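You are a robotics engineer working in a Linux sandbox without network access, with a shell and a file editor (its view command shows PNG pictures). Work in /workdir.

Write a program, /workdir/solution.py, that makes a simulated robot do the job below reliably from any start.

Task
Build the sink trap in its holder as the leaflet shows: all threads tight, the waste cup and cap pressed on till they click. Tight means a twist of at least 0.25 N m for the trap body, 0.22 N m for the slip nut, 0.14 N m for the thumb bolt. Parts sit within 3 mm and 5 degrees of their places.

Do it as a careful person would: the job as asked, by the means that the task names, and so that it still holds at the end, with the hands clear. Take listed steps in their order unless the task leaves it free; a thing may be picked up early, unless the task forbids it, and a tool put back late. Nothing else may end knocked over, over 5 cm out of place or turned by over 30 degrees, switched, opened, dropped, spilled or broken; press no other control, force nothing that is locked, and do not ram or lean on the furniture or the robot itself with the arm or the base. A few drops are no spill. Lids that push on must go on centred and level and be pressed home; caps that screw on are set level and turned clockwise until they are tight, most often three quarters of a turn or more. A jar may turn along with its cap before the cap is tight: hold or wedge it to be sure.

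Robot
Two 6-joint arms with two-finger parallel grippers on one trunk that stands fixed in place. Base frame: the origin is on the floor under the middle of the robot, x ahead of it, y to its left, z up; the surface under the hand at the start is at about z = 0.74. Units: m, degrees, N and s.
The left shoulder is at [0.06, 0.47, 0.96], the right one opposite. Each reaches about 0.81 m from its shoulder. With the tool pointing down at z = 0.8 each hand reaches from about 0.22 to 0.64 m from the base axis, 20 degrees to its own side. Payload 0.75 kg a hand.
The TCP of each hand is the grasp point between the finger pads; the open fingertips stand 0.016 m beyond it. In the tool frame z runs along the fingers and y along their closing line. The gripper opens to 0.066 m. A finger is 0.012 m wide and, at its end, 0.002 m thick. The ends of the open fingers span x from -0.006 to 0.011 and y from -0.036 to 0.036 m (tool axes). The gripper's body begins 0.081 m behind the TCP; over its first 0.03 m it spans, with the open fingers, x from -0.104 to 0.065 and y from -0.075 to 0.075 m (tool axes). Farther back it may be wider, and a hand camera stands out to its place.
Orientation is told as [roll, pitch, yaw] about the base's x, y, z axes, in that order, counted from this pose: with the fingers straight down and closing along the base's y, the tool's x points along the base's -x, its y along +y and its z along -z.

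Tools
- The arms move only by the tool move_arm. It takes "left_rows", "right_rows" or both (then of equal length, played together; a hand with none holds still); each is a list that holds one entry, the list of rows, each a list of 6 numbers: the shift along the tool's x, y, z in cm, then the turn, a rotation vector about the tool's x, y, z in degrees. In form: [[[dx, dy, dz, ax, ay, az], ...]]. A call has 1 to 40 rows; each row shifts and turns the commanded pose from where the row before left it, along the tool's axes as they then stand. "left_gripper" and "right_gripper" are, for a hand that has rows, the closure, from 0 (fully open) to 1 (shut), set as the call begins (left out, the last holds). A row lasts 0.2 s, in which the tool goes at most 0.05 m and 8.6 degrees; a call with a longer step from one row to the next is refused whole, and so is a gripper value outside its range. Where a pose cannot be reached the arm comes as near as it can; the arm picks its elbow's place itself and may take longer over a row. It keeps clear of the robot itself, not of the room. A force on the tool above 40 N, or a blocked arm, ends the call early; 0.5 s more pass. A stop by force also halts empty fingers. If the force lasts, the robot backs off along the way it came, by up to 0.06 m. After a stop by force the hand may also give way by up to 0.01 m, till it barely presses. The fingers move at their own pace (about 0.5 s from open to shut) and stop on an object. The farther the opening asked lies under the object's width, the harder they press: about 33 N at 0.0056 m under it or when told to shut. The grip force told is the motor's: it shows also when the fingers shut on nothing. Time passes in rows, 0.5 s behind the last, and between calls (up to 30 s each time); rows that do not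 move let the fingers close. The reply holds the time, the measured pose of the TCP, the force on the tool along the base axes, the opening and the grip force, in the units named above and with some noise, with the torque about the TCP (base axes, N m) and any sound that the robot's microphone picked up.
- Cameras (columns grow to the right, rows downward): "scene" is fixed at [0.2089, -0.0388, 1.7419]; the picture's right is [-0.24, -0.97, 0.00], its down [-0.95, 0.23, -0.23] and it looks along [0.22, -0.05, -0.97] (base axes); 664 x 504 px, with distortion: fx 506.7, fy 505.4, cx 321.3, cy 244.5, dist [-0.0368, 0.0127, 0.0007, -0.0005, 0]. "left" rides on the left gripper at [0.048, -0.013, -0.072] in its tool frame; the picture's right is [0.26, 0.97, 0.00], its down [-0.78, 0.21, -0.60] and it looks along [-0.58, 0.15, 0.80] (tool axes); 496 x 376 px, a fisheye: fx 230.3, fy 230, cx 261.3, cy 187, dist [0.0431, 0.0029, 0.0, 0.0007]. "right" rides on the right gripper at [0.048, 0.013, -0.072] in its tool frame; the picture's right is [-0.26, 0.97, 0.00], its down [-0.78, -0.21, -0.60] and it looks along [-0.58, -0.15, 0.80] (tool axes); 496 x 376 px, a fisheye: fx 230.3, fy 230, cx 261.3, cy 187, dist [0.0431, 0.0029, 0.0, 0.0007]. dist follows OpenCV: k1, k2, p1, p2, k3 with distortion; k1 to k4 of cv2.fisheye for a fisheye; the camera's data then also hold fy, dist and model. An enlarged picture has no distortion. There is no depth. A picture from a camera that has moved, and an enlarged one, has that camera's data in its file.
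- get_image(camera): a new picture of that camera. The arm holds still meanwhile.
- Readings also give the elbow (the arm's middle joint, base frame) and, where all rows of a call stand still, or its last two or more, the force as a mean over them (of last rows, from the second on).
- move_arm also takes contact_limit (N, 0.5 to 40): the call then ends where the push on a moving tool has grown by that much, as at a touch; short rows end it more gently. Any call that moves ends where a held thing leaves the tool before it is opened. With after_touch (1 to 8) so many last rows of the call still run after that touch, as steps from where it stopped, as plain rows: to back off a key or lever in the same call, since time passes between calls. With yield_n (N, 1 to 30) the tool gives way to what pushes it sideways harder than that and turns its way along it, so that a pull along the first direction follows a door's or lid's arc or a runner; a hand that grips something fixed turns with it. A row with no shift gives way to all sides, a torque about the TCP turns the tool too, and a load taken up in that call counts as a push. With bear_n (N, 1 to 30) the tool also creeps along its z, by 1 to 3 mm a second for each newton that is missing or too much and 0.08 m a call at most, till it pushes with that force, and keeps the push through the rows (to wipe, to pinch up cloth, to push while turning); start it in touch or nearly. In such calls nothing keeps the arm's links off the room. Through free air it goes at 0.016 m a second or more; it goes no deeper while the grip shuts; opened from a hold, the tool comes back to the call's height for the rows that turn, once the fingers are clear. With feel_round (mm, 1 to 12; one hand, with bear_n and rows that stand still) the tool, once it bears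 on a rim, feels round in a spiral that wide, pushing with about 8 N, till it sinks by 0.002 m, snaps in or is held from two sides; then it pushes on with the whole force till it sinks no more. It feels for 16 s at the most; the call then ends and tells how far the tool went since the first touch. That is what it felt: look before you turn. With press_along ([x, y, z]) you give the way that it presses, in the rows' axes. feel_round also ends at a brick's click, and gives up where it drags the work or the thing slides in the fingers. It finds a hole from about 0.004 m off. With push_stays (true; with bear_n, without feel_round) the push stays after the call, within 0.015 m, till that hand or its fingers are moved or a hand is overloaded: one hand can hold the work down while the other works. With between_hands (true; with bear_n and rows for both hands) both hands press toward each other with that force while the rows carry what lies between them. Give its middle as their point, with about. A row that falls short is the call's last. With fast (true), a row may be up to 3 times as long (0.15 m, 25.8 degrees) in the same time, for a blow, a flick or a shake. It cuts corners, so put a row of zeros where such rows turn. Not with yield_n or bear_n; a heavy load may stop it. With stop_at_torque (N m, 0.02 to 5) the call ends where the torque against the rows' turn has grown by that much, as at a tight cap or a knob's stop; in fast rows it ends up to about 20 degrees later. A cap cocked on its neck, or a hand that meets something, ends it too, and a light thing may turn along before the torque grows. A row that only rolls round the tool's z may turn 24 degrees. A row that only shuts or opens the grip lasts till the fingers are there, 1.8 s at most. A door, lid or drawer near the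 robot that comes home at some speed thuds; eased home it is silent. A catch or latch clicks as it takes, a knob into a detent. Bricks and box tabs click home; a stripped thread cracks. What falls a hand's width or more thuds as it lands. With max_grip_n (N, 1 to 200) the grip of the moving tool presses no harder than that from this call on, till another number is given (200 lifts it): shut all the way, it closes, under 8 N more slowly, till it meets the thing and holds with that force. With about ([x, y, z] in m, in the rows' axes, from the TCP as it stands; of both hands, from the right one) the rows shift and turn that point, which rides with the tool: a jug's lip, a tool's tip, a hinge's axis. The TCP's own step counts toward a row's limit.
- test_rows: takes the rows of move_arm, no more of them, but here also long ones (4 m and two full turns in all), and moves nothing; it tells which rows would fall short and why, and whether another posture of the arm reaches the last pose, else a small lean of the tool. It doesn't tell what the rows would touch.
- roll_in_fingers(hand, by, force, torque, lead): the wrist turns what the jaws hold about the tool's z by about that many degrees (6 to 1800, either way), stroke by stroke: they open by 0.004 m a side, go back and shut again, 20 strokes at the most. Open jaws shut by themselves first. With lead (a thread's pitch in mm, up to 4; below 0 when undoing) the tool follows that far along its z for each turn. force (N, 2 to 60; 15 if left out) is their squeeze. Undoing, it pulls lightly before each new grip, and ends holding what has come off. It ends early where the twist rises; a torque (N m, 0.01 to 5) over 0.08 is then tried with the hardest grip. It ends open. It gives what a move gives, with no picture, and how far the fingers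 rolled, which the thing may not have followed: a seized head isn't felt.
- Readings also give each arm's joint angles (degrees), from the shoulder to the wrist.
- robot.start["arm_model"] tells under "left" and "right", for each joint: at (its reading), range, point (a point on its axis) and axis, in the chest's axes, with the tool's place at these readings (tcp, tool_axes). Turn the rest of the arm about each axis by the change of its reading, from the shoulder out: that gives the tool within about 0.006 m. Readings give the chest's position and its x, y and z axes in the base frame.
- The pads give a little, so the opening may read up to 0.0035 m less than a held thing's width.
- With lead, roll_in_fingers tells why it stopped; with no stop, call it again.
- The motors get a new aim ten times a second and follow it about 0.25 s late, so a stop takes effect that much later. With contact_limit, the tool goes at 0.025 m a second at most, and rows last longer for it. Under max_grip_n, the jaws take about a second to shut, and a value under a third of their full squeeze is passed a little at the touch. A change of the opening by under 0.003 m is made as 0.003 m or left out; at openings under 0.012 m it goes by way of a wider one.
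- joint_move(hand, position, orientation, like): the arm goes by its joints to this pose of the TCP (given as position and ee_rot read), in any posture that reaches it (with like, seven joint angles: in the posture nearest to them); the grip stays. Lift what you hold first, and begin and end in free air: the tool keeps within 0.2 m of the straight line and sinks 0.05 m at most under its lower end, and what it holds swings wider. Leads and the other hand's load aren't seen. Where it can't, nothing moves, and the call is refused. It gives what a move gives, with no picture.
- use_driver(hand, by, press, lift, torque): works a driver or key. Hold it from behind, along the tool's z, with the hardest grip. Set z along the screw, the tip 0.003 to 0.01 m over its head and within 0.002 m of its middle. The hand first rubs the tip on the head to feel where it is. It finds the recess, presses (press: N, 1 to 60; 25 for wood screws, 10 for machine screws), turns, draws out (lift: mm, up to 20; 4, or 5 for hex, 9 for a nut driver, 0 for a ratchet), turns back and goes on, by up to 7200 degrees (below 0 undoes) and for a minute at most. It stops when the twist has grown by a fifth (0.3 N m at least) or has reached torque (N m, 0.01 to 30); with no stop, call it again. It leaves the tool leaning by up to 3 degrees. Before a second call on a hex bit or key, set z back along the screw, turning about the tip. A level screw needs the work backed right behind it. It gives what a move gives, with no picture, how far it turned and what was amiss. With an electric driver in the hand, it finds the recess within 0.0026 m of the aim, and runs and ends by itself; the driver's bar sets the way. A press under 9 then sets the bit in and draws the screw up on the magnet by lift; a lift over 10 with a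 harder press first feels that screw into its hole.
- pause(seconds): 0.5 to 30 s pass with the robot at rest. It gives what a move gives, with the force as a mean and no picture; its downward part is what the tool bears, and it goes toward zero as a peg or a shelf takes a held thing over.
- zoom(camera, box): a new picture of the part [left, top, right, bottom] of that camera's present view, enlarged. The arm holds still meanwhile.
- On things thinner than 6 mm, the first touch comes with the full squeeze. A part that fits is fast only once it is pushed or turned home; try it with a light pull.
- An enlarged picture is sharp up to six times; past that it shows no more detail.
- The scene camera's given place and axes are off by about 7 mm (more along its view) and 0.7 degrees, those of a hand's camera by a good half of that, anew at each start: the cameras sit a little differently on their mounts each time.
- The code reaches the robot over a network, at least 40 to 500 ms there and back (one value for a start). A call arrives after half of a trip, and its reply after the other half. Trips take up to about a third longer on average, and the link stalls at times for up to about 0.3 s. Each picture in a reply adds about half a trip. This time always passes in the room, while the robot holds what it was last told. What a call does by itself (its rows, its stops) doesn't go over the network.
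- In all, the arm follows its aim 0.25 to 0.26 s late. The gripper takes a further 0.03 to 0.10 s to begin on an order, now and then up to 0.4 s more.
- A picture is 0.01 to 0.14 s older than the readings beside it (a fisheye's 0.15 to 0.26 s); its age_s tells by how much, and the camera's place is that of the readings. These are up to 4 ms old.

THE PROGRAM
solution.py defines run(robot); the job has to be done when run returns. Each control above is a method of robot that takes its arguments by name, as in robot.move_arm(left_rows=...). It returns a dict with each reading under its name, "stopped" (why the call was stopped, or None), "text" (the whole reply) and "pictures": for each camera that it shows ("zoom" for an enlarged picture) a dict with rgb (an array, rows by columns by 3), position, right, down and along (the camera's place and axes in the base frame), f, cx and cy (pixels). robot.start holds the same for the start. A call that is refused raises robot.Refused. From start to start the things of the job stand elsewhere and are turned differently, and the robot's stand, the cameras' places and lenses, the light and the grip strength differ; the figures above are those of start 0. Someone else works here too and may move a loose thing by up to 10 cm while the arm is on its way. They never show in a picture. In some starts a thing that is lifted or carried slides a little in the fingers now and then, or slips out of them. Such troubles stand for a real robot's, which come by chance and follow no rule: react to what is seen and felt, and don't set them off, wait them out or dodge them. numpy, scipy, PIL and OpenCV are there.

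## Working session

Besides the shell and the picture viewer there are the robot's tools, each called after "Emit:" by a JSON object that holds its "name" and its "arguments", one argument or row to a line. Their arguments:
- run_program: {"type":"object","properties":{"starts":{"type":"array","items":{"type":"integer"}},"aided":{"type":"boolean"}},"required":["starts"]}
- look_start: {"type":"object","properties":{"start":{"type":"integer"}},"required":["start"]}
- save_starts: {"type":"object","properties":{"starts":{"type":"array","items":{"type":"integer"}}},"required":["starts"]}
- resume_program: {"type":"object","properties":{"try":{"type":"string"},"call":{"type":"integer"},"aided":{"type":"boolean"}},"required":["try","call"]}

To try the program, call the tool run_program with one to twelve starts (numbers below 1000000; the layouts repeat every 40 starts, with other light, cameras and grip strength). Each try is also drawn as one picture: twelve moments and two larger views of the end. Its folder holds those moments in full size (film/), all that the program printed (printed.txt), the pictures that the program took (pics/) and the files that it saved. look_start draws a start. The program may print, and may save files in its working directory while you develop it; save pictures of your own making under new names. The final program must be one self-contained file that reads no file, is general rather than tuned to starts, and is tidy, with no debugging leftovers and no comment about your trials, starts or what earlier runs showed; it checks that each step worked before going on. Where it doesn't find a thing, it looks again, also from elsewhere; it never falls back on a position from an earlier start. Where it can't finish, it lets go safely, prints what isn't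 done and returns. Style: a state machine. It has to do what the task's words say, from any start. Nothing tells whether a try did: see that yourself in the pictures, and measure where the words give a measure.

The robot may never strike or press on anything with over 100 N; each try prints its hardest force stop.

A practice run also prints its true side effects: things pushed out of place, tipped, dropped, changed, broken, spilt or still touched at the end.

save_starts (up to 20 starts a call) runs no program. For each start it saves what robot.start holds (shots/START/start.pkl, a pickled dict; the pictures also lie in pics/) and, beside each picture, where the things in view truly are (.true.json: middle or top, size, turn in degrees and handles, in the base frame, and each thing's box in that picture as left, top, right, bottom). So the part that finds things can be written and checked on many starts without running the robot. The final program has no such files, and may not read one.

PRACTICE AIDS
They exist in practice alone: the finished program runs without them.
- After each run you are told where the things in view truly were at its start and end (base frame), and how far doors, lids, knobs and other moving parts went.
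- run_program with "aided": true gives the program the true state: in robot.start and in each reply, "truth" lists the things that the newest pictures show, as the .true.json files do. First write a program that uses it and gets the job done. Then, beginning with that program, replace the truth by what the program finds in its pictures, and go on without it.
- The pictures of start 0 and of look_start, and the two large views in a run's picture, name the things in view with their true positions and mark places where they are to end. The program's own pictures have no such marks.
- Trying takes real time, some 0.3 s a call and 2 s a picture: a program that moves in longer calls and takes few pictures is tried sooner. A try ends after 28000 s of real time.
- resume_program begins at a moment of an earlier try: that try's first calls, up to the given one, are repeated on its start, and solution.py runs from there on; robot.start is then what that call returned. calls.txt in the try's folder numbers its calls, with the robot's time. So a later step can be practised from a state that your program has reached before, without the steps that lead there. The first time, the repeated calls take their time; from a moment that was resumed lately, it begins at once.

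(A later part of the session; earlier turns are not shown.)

```bash
cd /workdir; ls; ls dev runs; wc -l dev/*.py
```

```text
T.pkl
dev
mont.py
pics
runs
shots
solution.py
start0
tab.py
tab2.py
dev:
T004.npy
ba.py
k0.py
plot.py
t1.py
t2.py
t3.py
t4.py
t5.py
t6.py
t7.py
t8.py
v0.py
v1.py
v2.py
x0.py
x1.py
x2.py
x3.py
x4.py

runs:
003_start0
004_start0
005_start0
006_start0
007_start0
007_start4
007_start8
008_start0
008_start4
009_start0
   50 dev/ba.py
   64 dev/k0.py
   15 dev/plot.py
   29 dev/t1.py
   38 dev/t2.py
   23 dev/t3.py
   29 dev/t4.py
   12 dev/t5.py
   12 dev/t6.py
    6 dev/t7.py
   20 dev/t8.py
   22 dev/v0.py
  120 dev/v1.py
   40 dev/v2.py
   21 dev/x0.py
   21 dev/x1.py
   16 dev/x2.py
   16 dev/x3.py
   10 dev/x4.py
  564 total
```

```bash
cd /workdir; cat dev/k0.py dev/v0.py
```

```text
import numpy as np, pickle, time
from scipy.spatial.transform import Rotation as Rot
UP=np.array([0,0,1.])
def rv(v): return Rot.from_rotvec(v).as_matrix()
def logr(R): return Rot.from_matrix(R).as_rotvec()
def rx(a): c,s=np.cos(a),np.sin(a); return np.array([[1,0,0],[0,c,-s],[0,s,c]])
def ry(a): c,s=np.cos(a),np.sin(a); return np.array([[c,0,s],[0,1,0],[-s,0,c]])
def rz(a): c,s=np.cos(a),np.sin(a); return np.array([[c,-s,0],[s,c,0],[0,0,1]])
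def pose(R,p):
    T=np.eye(4);T[:3,:3]=R;T[:3,3]=p;return T
def inv(T): return pose(T[:3,:3].T,-T[:3,:3].T@T[:3,3])
DOWN=np.diag([-1.,1,-1]); D=np.radians
def hand(p,yaw,pitch,roll=0): return pose(rz(D(yaw))@ry(-D(pitch))@DOWN@rz(D(roll)),p)
SH={'left':np.array([.06,.47,.9601]),'right':np.array([.06,-.47,.9601])}
SG={'left':np.array([-1,1,1,-1,1,-1.]),'right':np.ones(6)}
TOOL=ry(-np.pi/2)@DOWN
def fk(h,q):
    R=rz(q[0])@ry(q[1]); p=SH[h]+R@[.05955,0,.3]
    R=R@ry(q[2]-np.pi/2); p=p+R@[.3,0,0]
    R=R@rx(q[3])@ry(q[4])@rx(q[5]); return pose(R@TOOL,p+R@[.1998,0,0])
def ik(h,T):
    w=T[:3,3]-.1998*T[:3,2]-SH[h]; a=np.arctan2(w[1],w[0]); r=np.hypot(*w[:2]); d=np.linalg.norm(w); L=np.hypot(.05955,.3)
    if d>L+.3: return None
    b=np.arccos((L*L+d*d-.09)/(2*L*d)); e=np.arccos((d*d-L*L-.09)/(2*L*.3)); o=np.arctan2(.05955,.3)
    q1=np.arctan2(r,w[2])-b-o; q2=e+o
    M=(rz(a)@ry(q1+q2-np.pi/2)).T@T[:3,:3]@TOOL.T
    return np.array([a,q1,q2,np.arctan2(M[1,0],-M[2,0]),np.arccos(np.clip(M[0,0],-1,1)),np.arctan2(M[0,1],M[0,2])])
def lerp(A,B,t): return pose(A[:3,:3]@rv(t*logr(A[:3,:3].T@B[:3,:3])),A[:3,3]+t*(B[:3,3]-A[:3,3]))
class Bot:
    def __init__(s,robot):
        s.r=robot; s.last=robot.start; s.log=[]; s.cmd={h:s.read(h) for h in SH}; s.truth=robot.start.get('truth')
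    def read(s,h):
        r=s.last; return pose(Rot.from_euler('xyz',r[h+'_ee_rot'],degrees=True).as_matrix()@DOWN,r[h+'_position'])
    def call(s,name,tag='',**k):
        t=time.time(); r=getattr(s.r,name)(**k)
        if 'left_position' in r: s.last=r
        if 'truth' in r: s.truth=r['truth']
        s.log.append(dict(name=name,tag=tag,k=k,r=r,last={a:b for a,b in s.last.items() if a!='pictures'},cmd={h:c.copy() for h,c in s.cmd.items()},dt=time.time()-t))
        return r
    def play(s,h,Ts,tag='',**k):
        for i in range(0,len(Ts),40):
            rows=[]
            for T in Ts[i:i+40]:
                d=inv(s.cmd[h])@T; rows.append([float(x) for x in np.r_[d[:3,3]*100,np.degrees(logr(d[:3,:3]))]]); s.cmd[h]=T
            if 'grip' in k: k[h+'_gripper']=k.pop('grip')
            r=s.call('move_arm',tag,**{h+'_rows':[rows]},**k)
            if r['stopped']: s.cmd[h]=s.read(h); break
        return r
    def line(s,h,T,step=.03,ang=7,still=0,**k):
        A=s.cmd[h]; n=int(max(1,np.ceil(np.linalg.norm(T[:3,3]-A[:3,3])/step),np.ceil(np.degrees(np.linalg.norm(logr(A[:3,:3].T@T[:3,:3])))/ang)))
        return s.play(h,[lerp(A,T,(i+1)/n) for i in range(n)]+[T]*still,**k)
    def joint(s,h,T,still=0,**k):
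        a,b=ik(h,s.cmd[h]),ik(h,T); n=2
        while 1:
            Ts=[fk(h,a+(b-a)*i/n) for i in range(n+1)]
            if all(np.linalg.norm((inv(A)@B)[:3,3])<.045 and np.linalg.norm(logr((inv(A)@B)[:3,:3]))<D(8) for A,B in zip(Ts,Ts[1:])): break
            n+=1
        return s.play(h,Ts[1:]+[T]*still,**k)
    def zoom(s,cam,box,tag=''): return s.call('zoom',tag,camera=cam,box=[float(x) for x in box])['pictures']['zoom']
    def zoom_at(s,cam,p,half,tag=''):
        c=s.r.start['pictures'][cam]; v=np.array(p)-c['position']; z=v@c['along']; u=c['cx']+c['f']*(v@c['right'])/z; w=c['cy']+c['f']*(v@c['down'])/z
        H,W=c['rgb'].shape[:2]; hv=half*H/W; u=np.clip(u,half,W-half); w=np.clip(w,hv,H-hv)
        return s.zoom(cam,[u-half,w-hv,u+half,w+hv],tag)
    def save(s): pickle.dump(s.log,open('log.pkl','wb'))
import numpy as np, cv2, pickle
from k0 import *
class View:
    def __init__(s,pic,T=None):
        s.rgb=np.ascontiguousarray(pic['rgb']); s.img=s.rgb.astype(np.float32); s.f=pic['f']; s.c=np.array([pic['cx'],pic['cy']])
        R=np.array([pic['right'],pic['down'],pic['along']]).T; u,_,v=np.linalg.svd(R)
        s.told=pose(u@v,pic['position']); s.T=s.told.copy() if T is None else T; s.size=np.array(s.rgb.shape[1::-1])
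    def cam(s,P): return (P-s.T[:3,3])@s.T[:3,:3]
    def px(s,P):
        C=s.cam(P); return s.c+s.f*C[...,:2]/np.maximum(C[...,2:],1e-3)
    def ray(s,uv):
        uv=np.array(uv,float); return np.concatenate([(uv-s.c)/s.f,np.ones(uv.shape[:-1]+(1,))],-1)@s.T[:3,:3].T
    def on(s,uv,z):
        d=s.ray(uv); return s.T[:3,3]+d*((z-s.T[2,3])/d[...,2:])
def ortho(v,c,half,z,res=.0001):
    n=int(2*half/res); g=(np.arange(n)-(n-1)/2)*res
    Y,X=np.meshgrid(-g,-g); P=np.stack([c[0]+X,c[1]+Y,np.full_like(X,z)],-1); uv=v.px(P).astype(np.float32)
    return cv2.remap(v.rgb,uv[...,0],uv[...,1],cv2.INTER_CUBIC)
def loadpic(run,n):
    import json,glob
    from PIL import Image
    f=glob.glob(f'/workdir/runs/{run}_*/pics/{n:03d}_zoom.png')[0]; d=json.load(open(f[:-3]+'json')); d['rgb']=np.array(Image.open(f).convert('RGB')); return d
```

```bash
cd /workdir; cat dev/v1.py dev/v2.py
```

```text
import numpy as np, cv2, pickle
from v0 import *
MM=1e-3
def apply(T,P): return P@T[:3,:3].T+T[:3,3]
def shift(x=0,y=0,z=0): return pose(np.eye(3),[x,y,z])
def rounded(x0,x1,y0,y1,r,z,step=2.):
    P,Tn=[],[]
    cs=np.array([(x1-r,y1-r),(x0+r,y1-r),(x0+r,y0+r),(x1-r,y0+r)])
    for k in range(4):
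        a=(k+np.array([.17,.5,.83]))*np.pi/2; n=np.c_[np.cos(a),np.sin(a)]
        P.append(cs[k]+r*n); Tn.append(np.c_[-n[:,1],n[:,0]])
        a=(k+1)*np.pi/2; n=np.array([np.cos(a),np.sin(a)]); A,B=cs[k]+r*n,cs[(k+1)%4]+r*n
        m=step if step>=3 else 0
        m=int(m); t=(np.arange(m)+.5)/m; P.append(A+np.outer(t,B-A)); Tn.append(np.tile([-n[1],n[0]],(m,1)))
    P,Tn=np.vstack(P),np.vstack(Tn)
    return np.c_[P,np.full(len(P),z)],np.c_[Tn,np.zeros(len(P))]
def fluted(r,amp,z,n=72):
    a=(np.arange(n)+.5)*2*np.pi/n; w=np.abs((a*12/(2*np.pi))%1-.5)*4-1; dw=np.sign((a*12/(2*np.pi))%1-.5)*4*12/(2*np.pi)
    e,t=np.c_[np.cos(a),np.sin(a),0*a],np.c_[-np.sin(a),np.cos(a),0*a]
    Tn=t*r+e*(amp*dw)[:,None]
    return e*(r+amp*w)[:,None]+[0,0,z],Tn/np.linalg.norm(Tn,axis=1)[:,None]
def box(x0,x1,y0,y1,z0,z1): return np.c_[np.vstack([np.eye(3),-np.eye(3)]),[x1,y1,z1,-x0,-y0,-z0]]
class Shape:
    def __init__(s,rims=(),flanks=(),lines=(),tubes=(),hulls=(),kids=(),n=64):
        a=(np.arange(n)+.5)*2*np.pi/n; e,t=np.c_[np.cos(a),np.sin(a),0*a],np.c_[-np.sin(a),np.cos(a),0*a]
        L=[(e*r+[0,0,z],t) for r,z in rims]+list(lines)
        s.P=np.vstack([p for p,_ in L]+[np.zeros((0,3))])*MM; s.Tn=np.vstack([t for _,t in L]+[np.zeros((0,3))])
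        s.id=np.concatenate([np.full(len(p),i) for i,(p,_) in enumerate(L)]+[np.zeros(0,int)]); s.count=len(L)
        s.flanks=np.array(flanks,float).reshape(-1,3)*MM; s.tubes=np.array(tubes,float).reshape(-1,4)*MM
        s.hulls=[h*[1,1,1,MM] for h in hulls]; s.kids=list(kids); s.fn=[max(3,int(round((f[2]-f[1])/1.5))) for f in flanks]
    def edges(s,eye):
        P,Tn,I=[s.P],[s.Tn],[s.id]; k=s.count; d=np.hypot(eye[0],eye[1])
        for (r,z0,z1),m in zip(s.flanks,s.fn):
            for side in (1,-1):
                a=np.arctan2(eye[1],eye[0])+side*np.arccos(min(1,r/d)); z=z0+(z1-z0)*(np.arange(m)+.5)/m
                P.append(np.c_[np.full(m,r*np.cos(a)),np.full(m,r*np.sin(a)),z]); Tn.append(np.tile([0,0,-side*1.],(m,1))); I.append(np.full(m,k)); k+=1
        for T,kid in s.kids:
            p,t,i=kid.edges(apply(inv(T),eye)); P.append(apply(T,p)); Tn.append(t@T[:3,:3].T); I.append(i+k); k+=i.max(initial=-1)+1
        return np.vstack(P),np.vstack(Tn),np.concatenate(I)
    def hides(s,P,eye,grow):
        hit=np.zeros(len(P),bool); d=eye-P; d[np.abs(d)<1e-9]=1e-9
        if len(s.tubes):
            ri,ro,z0,z1=s.tubes.T[:,:,None]; ta,tb=(z0-grow-P[:,2])/d[:,2],(z1+grow-P[:,2])/d[:,2]
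            t0,t1=np.maximum(np.minimum(ta,tb),0),np.minimum(np.maximum(ta,tb),1)
            A,B,C=(d[:,:2]**2).sum(1),(d[:,:2]*P[:,:2]).sum(1),(P[:,:2]**2).sum(1); f=lambda t:(A*t+2*B)*t+C
            hit|=((t0<t1)&(f(np.clip(-B/A,t0,t1))<(ro+grow)**2)&(np.maximum(f(t0),f(t1))>np.where(ri>0,ri-grow,0)**2)).any(0)
        for h in s.hulls:
            den=d@h[:,:3].T; den[np.abs(den)<1e-12]=1e-12; t=(h[:,3]+grow-P@h[:,:3].T)/den
            hit|=np.maximum(np.where(den<0,t,0).max(1),0)<np.minimum(np.where(den>0,t,1).min(1),1)
        for T,kid in s.kids:
            Ti=inv(T); hit|=kid.hides(apply(Ti,P),apply(Ti,eye),grow)
        return hit
def hidden(P,eye,things,grow=-.2*MM):
    hit=np.zeros(len(P),bool)
    for shape,T in things:
        Ti=inv(T); hit|=shape.hides(apply(Ti,P),apply(Ti,eye),grow)
    return hit
def normals(v,P,Tn):
    uv=v.px(P); t=v.px(P+1e-4*Tn)-uv; t/=np.linalg.norm(t,axis=1)[:,None]+1e-12
    return uv,np.c_[t[:,1],-t[:,0]]
def visible(v,shape,T,others=(),spacing=3):
    eye=v.T[:3,3]; e=apply(inv(T),eye); P,Tn,I=shape.edges(e); W=apply(T,P); uv=v.px(W)
    k=np.flatnonzero((v.cam(W)[:,2]>.01)&(uv>4).all(1)&(uv<v.size-5).all(1))
    cell=(uv[k]//spacing).astype(int); k=k[np.unique((I[k]*1000+cell[:,0])*1000+cell[:,1],return_index=True)[1]]
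    k=k[~shape.hides(P[k],e,-.25*MM)]; k=k[~hidden(W[k],eye,others)]
    return k,P[k],Tn[k],I[k]
def peaks(v,uv,n,reach,K=4):
    s=np.arange(-reach-1,reach+1.01,.5); t=np.c_[-n[:,1],n[:,0]]; prof=0
    for a in (-2,-1,0,1,2):
        q=((uv+a*t)[:,None]+s[None,:,None]*n[:,None]).astype(np.float32); prof=prof+cv2.remap(v.img,q[...,0],q[...,1],cv2.INTER_CUBIC,borderMode=cv2.BORDER_REPLICATE)/5
    g=np.linalg.norm(prof[:,3:]-prof[:,:-3],axis=2)/1.5; s=(s[3:]+s[:-3])/2
    l,m,r=g[:,:-2],g[:,1:-1],g[:,2:]; top=np.where((m>l)&(m>=r),m,0); off=s[1:-1]+.25*(l-r)/np.minimum(l-2*m+r,-1e-6)
    k=np.argsort(-top,1)[:,:K]; return np.take_along_axis(off,k,1),np.take_along_axis(top,k,1)
def draw(v,things,others=(),scale=1):
    im=cv2.resize(v.rgb,None,fx=scale,fy=scale,interpolation=cv2.INTER_CUBIC)
    for i,(sh,T) in enumerate(things):
        k,P,Tn,I=visible(v,sh,T,list(others)+things[:i]+things[i+1:],4)
        for u in v.px(apply(T,P)): cv2.circle(im,tuple(int(round(x)) for x in ((u+.5)*scale-.5)*16),12,(255,0,255) if i%2 else (0,255,0),-1,cv2.LINE_AA,4)
    return im
from scipy.spatial import ConvexHull
def hull(pts):
    e=np.unique(ConvexHull(np.array(pts,float)).equations.round(5),axis=0); return e*[1,1,1,-1]
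def gripper(w):
    w=w/MM/2
    return Shape(hulls=[hull([(x,s*(w+y),z) for x,y,z in [(-6,0,16),(7,0,16),(-6,2,16),(7,2,16),(-27,3,-48),(28,3,-48),(-24,25,-45),(26,25,-45),(-20,5,-81),(20,5,-81),(-20,24,-81),(20,24,-81)]])+[0,0,0,3] for s in(1,-1)]+[box(-22,24,-75,75,-115,-81)])
G=dict(bx0=-175,bx1=105,by=265,br=14,bt=8,ph=65,pr=5,pz=6,co=30.8,cr=9,cz=28,ci=24.7,cb=22.3,
 gx=-45,gy=125,gz=7,ri=24.5,ro=28.5,rh=4,
 s_f=22,s_fr=4,s_z0=20,s_r=27.9,s_a=.6,s_z1=44,s_n=23.7,s_t=22.65,s_i=21,
 b_r=28.5,b_i=24.5,b_z=54,b_c=26.5,b_zs=56,b_n=19.8,b_t=18.8,b_ni=16.3,o_r=16,o_z=36,o_x=57.5,o_i=13,
 t_r=15.75,t_t=14.6,t_i=12.9,w_i=17.3,w_o=20,w_h=7,n_r=24,n_a=.5,n_i=16.4,n_ia=.3,
 c_s=19.5,c_z0=14,c_r=28.5,c_z1=38,c_l=23.9,c_t=22.25,c_i=20.4,st_r=30.1,st_i=18.4,st_z=14.5,st_b=19.5,k_r=21,k_z=10,h_r=10,h_z=11,h_t=8,h_s=3)
def models(G):
    g=type('g',(),G); M={}
    sq=lambda h,r,z,n:rounded(-h,h,-h,h,r,z,n)
    M['board']=Shape(lines=[rounded(g.bx0,g.bx1,-g.by,g.by,g.br,0,150),rounded(g.bx0,g.bx1,-g.by,g.by,g.br,-g.bt,150),sq(g.ph,g.pr,g.pz,50),sq(g.co,g.cr,g.cz,20),sq(g.co,g.cr,g.pz,20),sq(g.ci,3,g.cz,16),sq(g.cb,1,g.pz,16)],
        hulls=[box(g.bx0+1,g.bx1-1,-g.by+1,g.by-1,-g.bt,0),box(-g.ph+.5,g.ph-.5,-g.ph+.5,g.ph-.5,0,g.pz),box(g.cb,g.co,-28,28,g.pz,g.cz-2),box(-g.co,-g.cb,-28,28,g.pz,g.cz-2),box(-28,28,g.cb,g.co,g.pz,g.cz-2),box(-28,28,-g.co,-g.cb,g.pz,g.cz-2)])
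    M['ring']=Shape(rims=[(g.ri,0),(g.ri,g.rh),(g.ro,0),(g.ro,g.rh)],tubes=[(g.ri,g.ro,0,g.rh)])
    M['sed']=Shape(rims=[(g.s_i,56),(g.s_t,56)],flanks=[(g.s_n,45,54),(g.s_r+g.s_a*.7,21,43)],lines=[sq(g.s_f,g.s_fr,0,12),fluted(g.s_r,g.s_a,g.s_z0),fluted(g.s_r,g.s_a,g.s_z1)],tubes=[(g.s_i,g.s_r-g.s_a,g.s_z0,g.s_z1),(g.s_i,g.s_n,g.s_z1,55),(g.s_i,g.s_t,55,56)],hulls=[box(-g.s_f,g.s_f,-g.s_f+2,g.s_f-2,0,g.s_z0),box(-g.s_f+2,g.s_f-2,-g.s_f,g.s_f,0,g.s_z0)])
    out=Shape(rims=[(g.o_r,g.o_x),(g.o_i,g.o_x)],flanks=[(g.o_r,30,56)],tubes=[(g.o_i,g.o_r,26,g.o_x)],n=40)
    M['body']=Shape(rims=[(g.b_r,0),(g.b_i,0),(g.b_r,g.b_z),(g.b_c,g.b_zs),(g.b_t,68),(g.b_ni,68)],flanks=[(g.b_r,1,53),(g.b_n,57,66)],tubes=[(g.b_i,g.b_r,0,g.b_z),(g.b_ni,g.b_c,52,g.b_zs),(g.b_ni,g.b_n,g.b_zs,67),(g.b_ni,g.b_t,67,68)],kids=[(pose(ry(np.pi/2),[0,0,g.o_z*MM]),out)])
    M['tube']=Shape(rims=[(g.t_i,0),(g.t_t,0),(g.t_r,1.5),(g.t_r,93.5),(g.t_t,95),(g.t_i,95)],flanks=[(g.t_r,2,93)],tubes=[(g.t_i,g.t_r,1.5,93.5),(g.t_i,g.t_t,0,95)],n=48)
    M['washer']=Shape(rims=[(g.w_i,0),(g.w_i,g.w_h),(g.w_o,0),(g.w_o,g.w_h)],tubes=[(g.w_i,g.w_o,0,g.w_h)])
    M['nut']=Shape(lines=[fluted(g.n_r,g.n_a,0),fluted(g.n_r,g.n_a,20),fluted(g.n_i,g.n_ia,20)],flanks=[(g.n_r+g.n_a*.7,1,19)],tubes=[(20,g.n_r-g.n_a,0,20),(g.n_i+g.n_ia,21,17,20)])
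    M['cup']=Shape(rims=[(g.c_s,0),(g.c_r,g.c_z0),(g.c_r,g.c_z1),(g.c_t,41),(g.c_i,41)],flanks=[(g.c_s,1,13),(g.c_r,15,37)],tubes=[(16,g.c_s,0,g.c_z0),(g.c_i,g.c_r,g.c_z0,g.c_z1),(g.c_i,g.c_t,g.c_z1,41),(0,22,15,18)])
    M['strainer']=Shape(rims=[(g.st_r,17),(g.st_i,17),(g.st_r,g.st_z),(g.st_b,0)],flanks=[(g.st_b,1,14)],tubes=[(g.st_i,g.st_r,g.st_z,17),(g.st_i,g.st_b,0,g.st_z),(0,g.st_b,0,2)])
    M['cap']=Shape(rims=[(g.k_r,0),(g.k_r,g.k_z)],flanks=[(g.k_r,1,9)],tubes=[(0,g.k_r,0,g.k_z)])
    M['bolt']=Shape(rims=[(g.h_r,g.h_z),(g.h_r,40),(g.h_t,42),(2,0)],flanks=[(g.h_r,12,39),(g.h_s,2,10)],tubes=[(0,g.h_r,g.h_z,40),(0,g.h_t,40,42),(0,g.h_s,1,g.h_z)],n=32)
    return M
def twist(T,x): return pose(rv(x[:3])@T[:3,:3],T[:3,3]+x[3:])
def jac(v,W,c):
    C=v.cam(W); z=C[:,2]; R=v.T[:3,:3]
    A=v.f*(R.T[None,:2]-(C[:,:2]/z[:,None])[:,:,None]*R.T[2])/z[:,None,None]
    return np.concatenate([np.cross((W-c)[:,None],A),A],2)
def chamfer(v):
    if not hasattr(v,'dt'):
        b=cv2.GaussianBlur(v.img,(0,0),1.); gx,gy=cv2.Sobel(b,cv2.CV_32F,1,0)/8,cv2.Sobel(b,cv2.CV_32F,0,1)/8
        xx,yy,xy=(gx*gx).sum(2),(gy*gy).sum(2),(gx*gy).sum(2); a=.5*np.arctan2(2*xy,xx-yy); m=np.sqrt(xx+yy)
        e=cv2.Canny((m*np.cos(a)*8).astype(np.int16),(m*np.sin(a)*8).astype(np.int16),20,36,L2gradient=True)>0
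        v.dt=np.array([cv2.distanceTransform((~(e&(np.abs(np.cos(a-k*np.pi/8))>.94))).astype(np.uint8),cv2.DIST_L2,3) for k in range(8)])
    return v.dt
from v1 import *
G.update(br=15,bt=7,pr=6,pz=9.8,co=30.5,cr=10,cz=28.1,ci=24.5,cb=22.7,rh=3.8,s_f=21.3,s_z0=22.2,s_r=28,s_a=.5,s_n=24,b_i=25.3,b_z=53.5,b_zs=55.5,b_n=20,b_t=19,b_ni=16.3,o_r=15.3,o_x=57.8,t_r=16,t_t=14.6,w_i=17.2,n_r=24.1,n_i=16.1,n_ia=.25,c_s=19.8,c_z0=15.2,c_t=22.6,c_i=20.5,st_r=30,st_i=18.3,st_z=15,st_b=19,k_z=11.2,h_r=9.6,h_z=12,h_s=2.9)
M=models(G); rng=np.random.default_rng(0)
def outline(v,things,others,spacing):
    W,Tn=[],[]
    for i,(sh,T) in enumerate(things):
        k,P,t,I=visible(v,sh,T,list(others)+things[:i]+things[i+1:],spacing); W.append(apply(T,P)); Tn.append(t@T[:3,:3].T)
    W,Tn=np.vstack(W),np.vstack(Tn); return (W,)+normals(v,W,Tn)
def coarse(vs,things,others,c,cov,rounds=7):
    F=shift(*c); loc=[(sh,inv(F)@T) for sh,T in things]; Lc=np.linalg.cholesky(cov+1e-14*np.eye(6)); z=np.zeros(6); spread=1.
    for it in range(rounds):
        Z=rng.normal(size=(1500,6)).astype(np.float32)*spread; Z[0]=0; sc=0
        for v in vs:
            dt=chamfer(v); W,uv,nn=outline(v,[(sh,F@T) for sh,T in loc],others,12)
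            if len(W)<3: continue
            J=(jac(v,W,F[:3,3])@Lc).astype(np.float32); b=np.round(np.arctan2(nn[:,1],nn[:,0])/np.pi*8).astype(int)%8
            tau=max(2.5,.5*spread*np.median(np.linalg.norm(J,axis=2))); q=(uv[:,:,None].astype(np.float32)+.5+J@Z.T).astype(np.int32)
            d=dt[b[:,None],np.clip(q[:,1],0,v.size[1]-1),np.clip(q[:,0],0,v.size[0]-1)]; sc=sc+np.maximum(0,1-d/tau).sum(0)
        step=Z[np.argsort(-(sc-.5*((z+Z)**2).sum(1)))[:10]].mean(0); z+=step; F=twist(F,Lc@step); spread*=.65
    return F
def fine(vs,things,others,c,cov,F=None,sched=((5,2),(3,1),(3,.6))):
    F0=shift(*c); F=F0 if F is None else F; loc=[(sh,inv(F0)@T) for sh,T in things]; P=np.linalg.inv(cov+1e-14*np.eye(6))
    for reach,s in sched:
        rows=[]
        for v in vs:
            W,uv,nn=outline(v,[(sh,F@T) for sh,T in loc],others,4)
            if len(W): rows.append((np.einsum('nk,nkj->nj',nn,jac(v,W,F[:3,3])),)+peaks(v,uv,nn,reach))
        J,off,st=[np.vstack(a) for a in zip(*rows)]; x=np.zeros(6); acc=np.r_[logr(F[:3,:3]),F[:3,3]-c]
        for it in range(6):
            r=off-(J@x)[:,None]; w=np.maximum(st-1,0)/(st+4)*np.exp(-r*r/2/s/s); w=w/(w.sum(1)+.1)[:,None]; ww=w.sum(1)
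            H=(J*ww[:,None]).T@J/s**2/6; x=np.linalg.solve(H+P,J.T@(w*off).sum(1)/s**2/6-P@acc)
        F=twist(F,x)
    return F,H,ww.mean(),len(ww)
def locate(vs,things,others,cov,rounds=7):
    c=vs[0].T[:3,3].copy(); F=coarse(vs,things,others,c,cov,rounds); F,H,q,n=fine(vs,things,others,c,cov,F)
    T=shift(*c)@inv(F)@vs[0].T
    for v in vs: v.T=T
    return H,q,n
NAMES={'sediment cup':'sed','sealing ring':'ring','dip tube':'tube','red washer':'washer','waste strainer':'strainer','trap body':'body','slip nut':'nut','waste cup':'cup','thumb bolt':'bolt','waste cap':'cap'}
def readpose(r,h): return pose(Rot.from_euler('xyz',r[h+'_ee_rot'],degrees=True).as_matrix()@DOWN,r[h+'_position'])
```

View /workdir/start0/pics/000_scene.png

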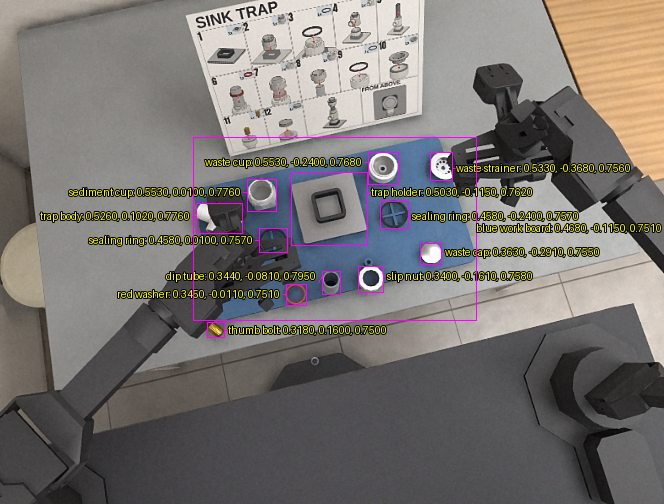

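View /workdir/start0/pics/000_left.png

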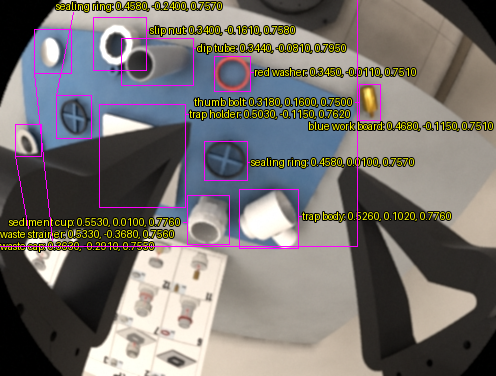

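```bash
cd /workdir; cat dev/t4.py dev/x4.py dev/t3.py; python3 -c "
import pickle
T=pickle.load(open('T.pkl','rb'))
for k,v in T[0].items(): print(k,v)
"; ls runs/009_start0 runs/009_start0/film pics | head -60
```

```text
from v2 import *
from scipy.optimize import least_squares
np.set_printoptions(precision=2,suppress=True,linewidth=200)
out=pickle.load(open('/tmp/cal.pkl','rb'))
def chain(h,q):
    R0=rz(q[0]); R1=R0@ry(q[1]); p1=SH[h]; p2=p1+R1@[.06,0,.3]; R2=R1@ry(q[2]-np.pi/2); p4=p2+R2@[.3,0,0]; R3=R2@rx(q[3]); R4=R3@ry(q[4]); R5=R4@rx(q[5])
    ax=np.array([UP,R0[:,1],R0[:,1],R2[:,0],R3[:,1],R4[:,0]]); pt=np.array([p1,p1,p2,p4,p4,p4])
    ms=[(1,.79,p1+R1@[.02,0,.26]),(2,.32,p2+R2@[.105,0,0]),(3,.41,p2+R3@[.251,.007,0]),(4,.115,p4+R4@[.047,0,.011]),(5,.6,p4+R5@[.11,0,.015])]
    tau=np.array([sum(np.cross(c-pt[j],[0,0,-9.81*m])@ax[j] for k,m,c in ms if k>=j) for j in range(6)])
    return ax,pt,tau
if __name__=='__main__':
  for key,rec in out.items():
    h=key[1]; rec=[r for r in rec if r['q']>.7]; Q=[ik(h,r['H']) for r in rec]; tau=[chain(h,q)[2] for q in Q]; lag=[ik(h,r['cmd'])-q for r,q in zip(rec,Q)]
    mt=inv(rec[0]['H'])@rec[0]['told']
    def res(x,mode,raw=False):
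        o=[]
        for r,q,t,l in zip(rec,Q,tau,lag):
            dq=x[:6].copy()
            if mode>0: dq+=x[12:18]*t
            if mode>1: dq+=x[18:24]*np.tanh(t/.05)
            if mode>2: dq+=x[24:30]*l
            T=fk(h,q+dq)@inv(r['H'])@r['told']@pose(rv(x[6:9]),x[9:12])
            e=np.r_[logr(T[:3,:3]@r['T'][:3,:3].T),T[:3,3]-r['T'][:3,3]]
            o.append(e if raw else np.linalg.cholesky(r['I']).T@e)
        return np.array(o) if raw else np.r_[np.concatenate(o),x/np.r_[[.04]*6,[.006]*3,[.004]*3,[.02]*6,[.01]*6,[.3]*6]]
    print(key,'mount',mt[:3,3]*1000)
    for mode in range(4):
        x=least_squares(res,np.zeros(30),args=(mode,),x_scale=.01).x; e=res(x,mode,True)
        print(mode,'chi',round(np.sqrt((res(x,mode)[:-30]**2).mean()),2),np.degrees(e[:,:3].std(0)),e[:,3:].std(0)*1e3,*( ['off',np.degrees(x[:6]),'cam',np.degrees(x[6:9]),x[9:12]*1e3,'\n   c',np.degrees(x[12:18]),'bl',np.degrees(x[18:24]),'lag',x[24:]] if mode in(1,3) else []))
def run(robot):
    b=Bot(robot); h='right'
    try:
        b.joint('left',hand([.35,.5,1.05],0,0))
        T=hand([.55,-.5,.93],0,30); b.joint(h,T,still=2); b.line(h,pose(np.eye(3),[0,.02,0])@T,step=.004)
        for tag,n,st,rows,still in (('zero',12,0,1,0),('tiny',12,1e-6,1,0),('.2',25,.0002,1,0),('1',20,.001,1,0),('1x5',20,.001,5,0),('1+still',20,.001,1,4),('4',16,.004,1,0)):
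            for i in range(n):
                A=b.cmd[h]; Ts=[pose(np.eye(3),[0,st*(k+1)/rows,0])@A for k in range(rows)]; b.play(h,Ts+Ts[-1:]*still,tag)
        for i in range(12): b.play(h,[b.cmd[h]@pose(rz(D(.5)),[0,0,0])],'roll')
    finally: b.save()
from v2 import *
import sys,time
np.set_printoptions(precision=2,suppress=True,linewidth=200)
TT=pickle.load(open('../T.pkl','rb')); out={}
for s in (0,4,8):
    L=pickle.load(open(f'../runs/007_start{s}/log.pkl','rb')); c=np.array(TT[s]['trap holder']['centre'])-[.0005,0,0]
    things=[(M['board'],shift(c[0],c[1],.748))]+[(M['ring'],shift(c[0]-.045,c[1]+y,.7555)) for y in(-.125,.125)]
    for h in SH:
        E=np.eye(4); rec=[]; t=time.time(); cov=np.diag([.06]*3+[.01]*3)**2
        for i,e in enumerate([e for e in L if e['tag']=='cal' and e['k']['camera']==h]):
            v=View(e['r']['pictures']['zoom']); H=readpose(e['last'],h); mount=inv(v.told)@H; best=None
            for tr in range(3):
                v.T=v.told@E; I,q,n=locate([v],things,[(gripper(.066),v.T@mount)],cov*(1 if i%3==0 else .3))
                if best is None or q>best[1]: best=(I,q,n,v.T)
                if q>.6: break
            I,q,n,v.T=best
            if q>.55: E=inv(v.told)@v.T; cov=np.diag([.025]*3+[.006]*3)**2
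            rec.append(dict(T=v.T,told=v.told,I=I,q=q,n=n,H=H,cmd=e['cmd'][h],j=e['last'][h+'_joint angles'],F=e['last'][h+'_ft_force']))
        out[s,h]=rec; print(s,h,round(time.time()-t),np.array([r['q'] for r in rec]))
pickle.dump(out,open('/tmp/cal.pkl','wb'))
for r in out[0,'right'][:24]:
    q0=ik('right',r['H']); Ht=r['T']@inv(r['told'])@r['H']; q1=ik('right',Ht); sd=np.sqrt(np.diag(np.linalg.inv(r['I'])))
    print(np.degrees(q0).round(),'cmd-read',np.degrees(ik('right',r['cmd'])-q0),'true-read',None if q1 is None else np.degrees(q1-q0),round(np.degrees(sd[:3].max()),2),round(sd[3:].max()*1e3,2))
sediment cup {'name': 'sediment cup', 'centre': [0.553, 0.01, 0.776], 'size': [0.056, 0.056, 0.056], 'yaw': -90.0, 'tilt': 0, 'foot_top_z': [0.748, 0.804], 'box': [409, 103, 445, 132]}
sealing ring L {'name': 'sealing ring', 'centre': [0.458, 0.01, 0.757], 'size': [0.056, 0.056, 0.004], 'yaw': -90.0, 'tilt': 0, 'foot_top_z': [0.755, 0.759], 'box': [406, 54, 438, 91]}
dip tube {'name': 'dip tube', 'centre': [0.344, -0.081, 0.795], 'size': [0.031, 0.031, 0.095], 'yaw': 86.0, 'tilt': 0, 'foot_top_z': [0.748, 0.843], 'box': [361, -11, 424, 36]}
red washer {'name': 'red washer', 'centre': [0.345, -0.011, 0.751], 'size': [0.039, 0.039, 0.007], 'yaw': -49.0, 'tilt': 0, 'foot_top_z': [0.748, 0.755], 'box': [398, 0, 424, 29]}
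sealing ring R {'name': 'sealing ring', 'centre': [0.458, -0.24, 0.757], 'size': [0.056, 0.056, 0.004], 'yaw': -90.0, 'tilt': 0, 'foot_top_z': [0.755, 0.759], 'box': [284, 78, 319, 112]}
waste strainer {'name': 'waste strainer', 'centre': [0.533, -0.368, 0.756], 'size': [0.059, 0.059, 0.017], 'yaw': 129.0, 'tilt': 0, 'foot_top_z': [0.748, 0.765], 'box': [226, 137, 258, 167]}
trap body {'name': 'trap body', 'centre': [0.526, 0.102, 0.776], 'size': [0.056, 0.086, 0.068], 'yaw': 51.0, 'tilt': 90, 'foot_top_z': [0.748, 0.804], 'box': [434, 73, 479, 123]}
slip nut {'name': 'slip nut', 'centre': [0.34, -0.161, 0.758], 'size': [0.048, 0.048, 0.02], 'yaw': 0.0, 'tilt': 0, 'foot_top_z': [0.748, 0.768], 'box': [315, -2, 354, 35]}
waste cup {'name': 'waste cup', 'centre': [0.553, -0.24, 0.768], 'size': [0.056, 0.056, 0.041], 'yaw': -90.0, 'tilt': 0, 'foot_top_z': [0.748, 0.789], 'box': [296, 129, 330, 164]}
thumb bolt {'name': 'thumb bolt', 'centre': [0.318, 0.16, 0.75], 'size': [0.02, 0.02, 0.042], 'yaw': 129.0, 'tilt': 90, 'foot_top_z': [0.736, 0.764], 'box': [457, -14, 481, 14]}
waste cap {'name': 'waste cap', 'centre': [0.363, -0.291, 0.755], 'size': [0.042, 0.042, 0.014], 'yaw': 10.0, 'tilt': 0, 'foot_top_z': [0.748, 0.762], 'box': [243, 34, 271, 60]}
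blue work board {'name': 'blue work board', 'centre': [0.468, -0.115, 0.751], 'size': [0.53, 0.28, 0.022], 'yaw': -90.0, 'tilt': 0, 'foot_top_z': [0.74, 0.762], 'box': [193, -33, 500, 183]}
trap holder {'name': 'trap holder', 'centre': [0.503, -0.115, 0.762], 'size': [0.13, 0.13, 0.028], 'yaw': -90.0, 'tilt': 0, 'foot_top_z': [0.748, 0.776], 'box': [330, 57, 405, 124]}
pics:

runs/009_start0:
calls.txt
film
film.png
log.pkl
pics
printed.txt
solution.py

runs/009_start0/film:
00_0s.png
01_11s.png
02_28s.png
03_39s.png
04_50s.png
05_62s.png
06_80s.png
07_93s.png
08_106s.png
09_119s.png
10_140s.png
11_152s.png
```

```bash
cd /workdir; ls runs/003_start0/pics runs/004_start0/pics | head -70; cat runs/003_start0/solution.py | head -40; cat mont.py; cat dev/plot.py
```

```text
runs/003_start0/pics:
000_left.json
000_left.png
000_right.json
000_right.png
000_scene.json
000_scene.png
001_zoom.json
001_zoom.png
002_zoom.json
002_zoom.png
003_zoom.json
003_zoom.png
004_zoom.json
004_zoom.png

runs/004_start0/pics:
000_left.json
000_left.png
000_right.json
000_right.png
000_scene.json
000_scene.png
002_scene.json
002_scene.png
003_zoom.json
003_zoom.png
004_zoom.json
004_zoom.png
005_zoom.json
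005_zoom.png
006_zoom.json
006_zoom.png
007_zoom.json
007_zoom.png
008_zoom.json
008_zoom.png
import numpy as np
from PIL import Image
def run(robot):
    for i,b in enumerate([[185,0,305,90],[300,0,430,90],[200,70,320,160],[310,50,430,140]]):
        r=robot.zoom(camera='scene',box=b)
        print(r['text'])
        print({k:(v if k!='rgb' else v.shape) for k,v in r['pictures']['zoom'].items()})
    print([m for m in dir(robot)])
import sys
from PIL import Image, ImageDraw
def mont(files,out,cols=2,scale=1.0,label=True):
    ims=[Image.open(f).convert('RGB') for f in files]
    ims=[m.resize((int(m.width*scale),int(m.height*scale)),Image.LANCZOS) for m in ims]
    W=max(m.width for m in ims);H=max(m.height for m in ims)
    rows=(len(ims)+cols-1)//cols
    o=Image.new('RGB',(W*cols,H*rows))
    for i,m in enumerate(ims):
        o.paste(m,((i%cols)*W,(i//cols)*H))
        if label: ImageDraw.Draw(o).text(((i%cols)*W+3,(i//cols)*H+3),files[i].split('/')[-1],fill=(255,255,0))
    o.save(out)
if __name__=='__main__':
    mont(sys.argv[3:],'/tmp/m.png',int(sys.argv[1]),float(sys.argv[2]))
import numpy as np, cv2
def plots(panels,cols,w=330,h=230,out='/tmp/m.png'):
    ims=[]
    for title,series in panels:
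        im=np.full((h,w,3),255,np.uint8); X=np.concatenate([s[0] for s in series]); Y=np.concatenate([s[1] for s in series])
        x0,x1,y0,y1=X.min(),X.max()+1e-9,Y.min(),Y.max()+1e-9
        f=lambda x,y:np.c_[35+(np.array(x)-x0)/(x1-x0)*(w-42),h-15-(np.array(y)-y0)/(y1-y0)*(h-35)].astype(np.int32)
        if y0<0<y1: cv2.polylines(im,[f([x0,x1],[0,0])],False,(200,200,200))
        for s,c in zip(series,[(200,0,0),(0,0,220),(0,150,0),(0,140,255),(150,0,150),(0,0,0)]):
            p=f(s[0],s[1]); cv2.polylines(im,[p],False,c,1,cv2.LINE_AA)
            for u in p: cv2.circle(im,tuple(map(int,u)),1,c,-1)
        for t,p in ((title,(40,12)),(f'{y1:.2f}',(0,24)),(f'{y0:.2f}',(0,h-14)),(f'{x0:.1f}',(35,h-2)),(f'{x1:.1f}',(w-40,h-2))): cv2.putText(im,t,p,0,.38,(0,0,0),1,cv2.LINE_AA)
        ims.append(im)
    while len(ims)%cols: ims.append(ims[0]*0)
    cv2.imwrite(out,np.vstack([np.hstack(ims[i:i+cols]) for i in range(0,len(ims),cols)]))
```

```bash
cd /workdir; python3 mont.py 2 1 runs/003_start0/pics/00[1-4]_zoom.png
```

```text
(no output)
```

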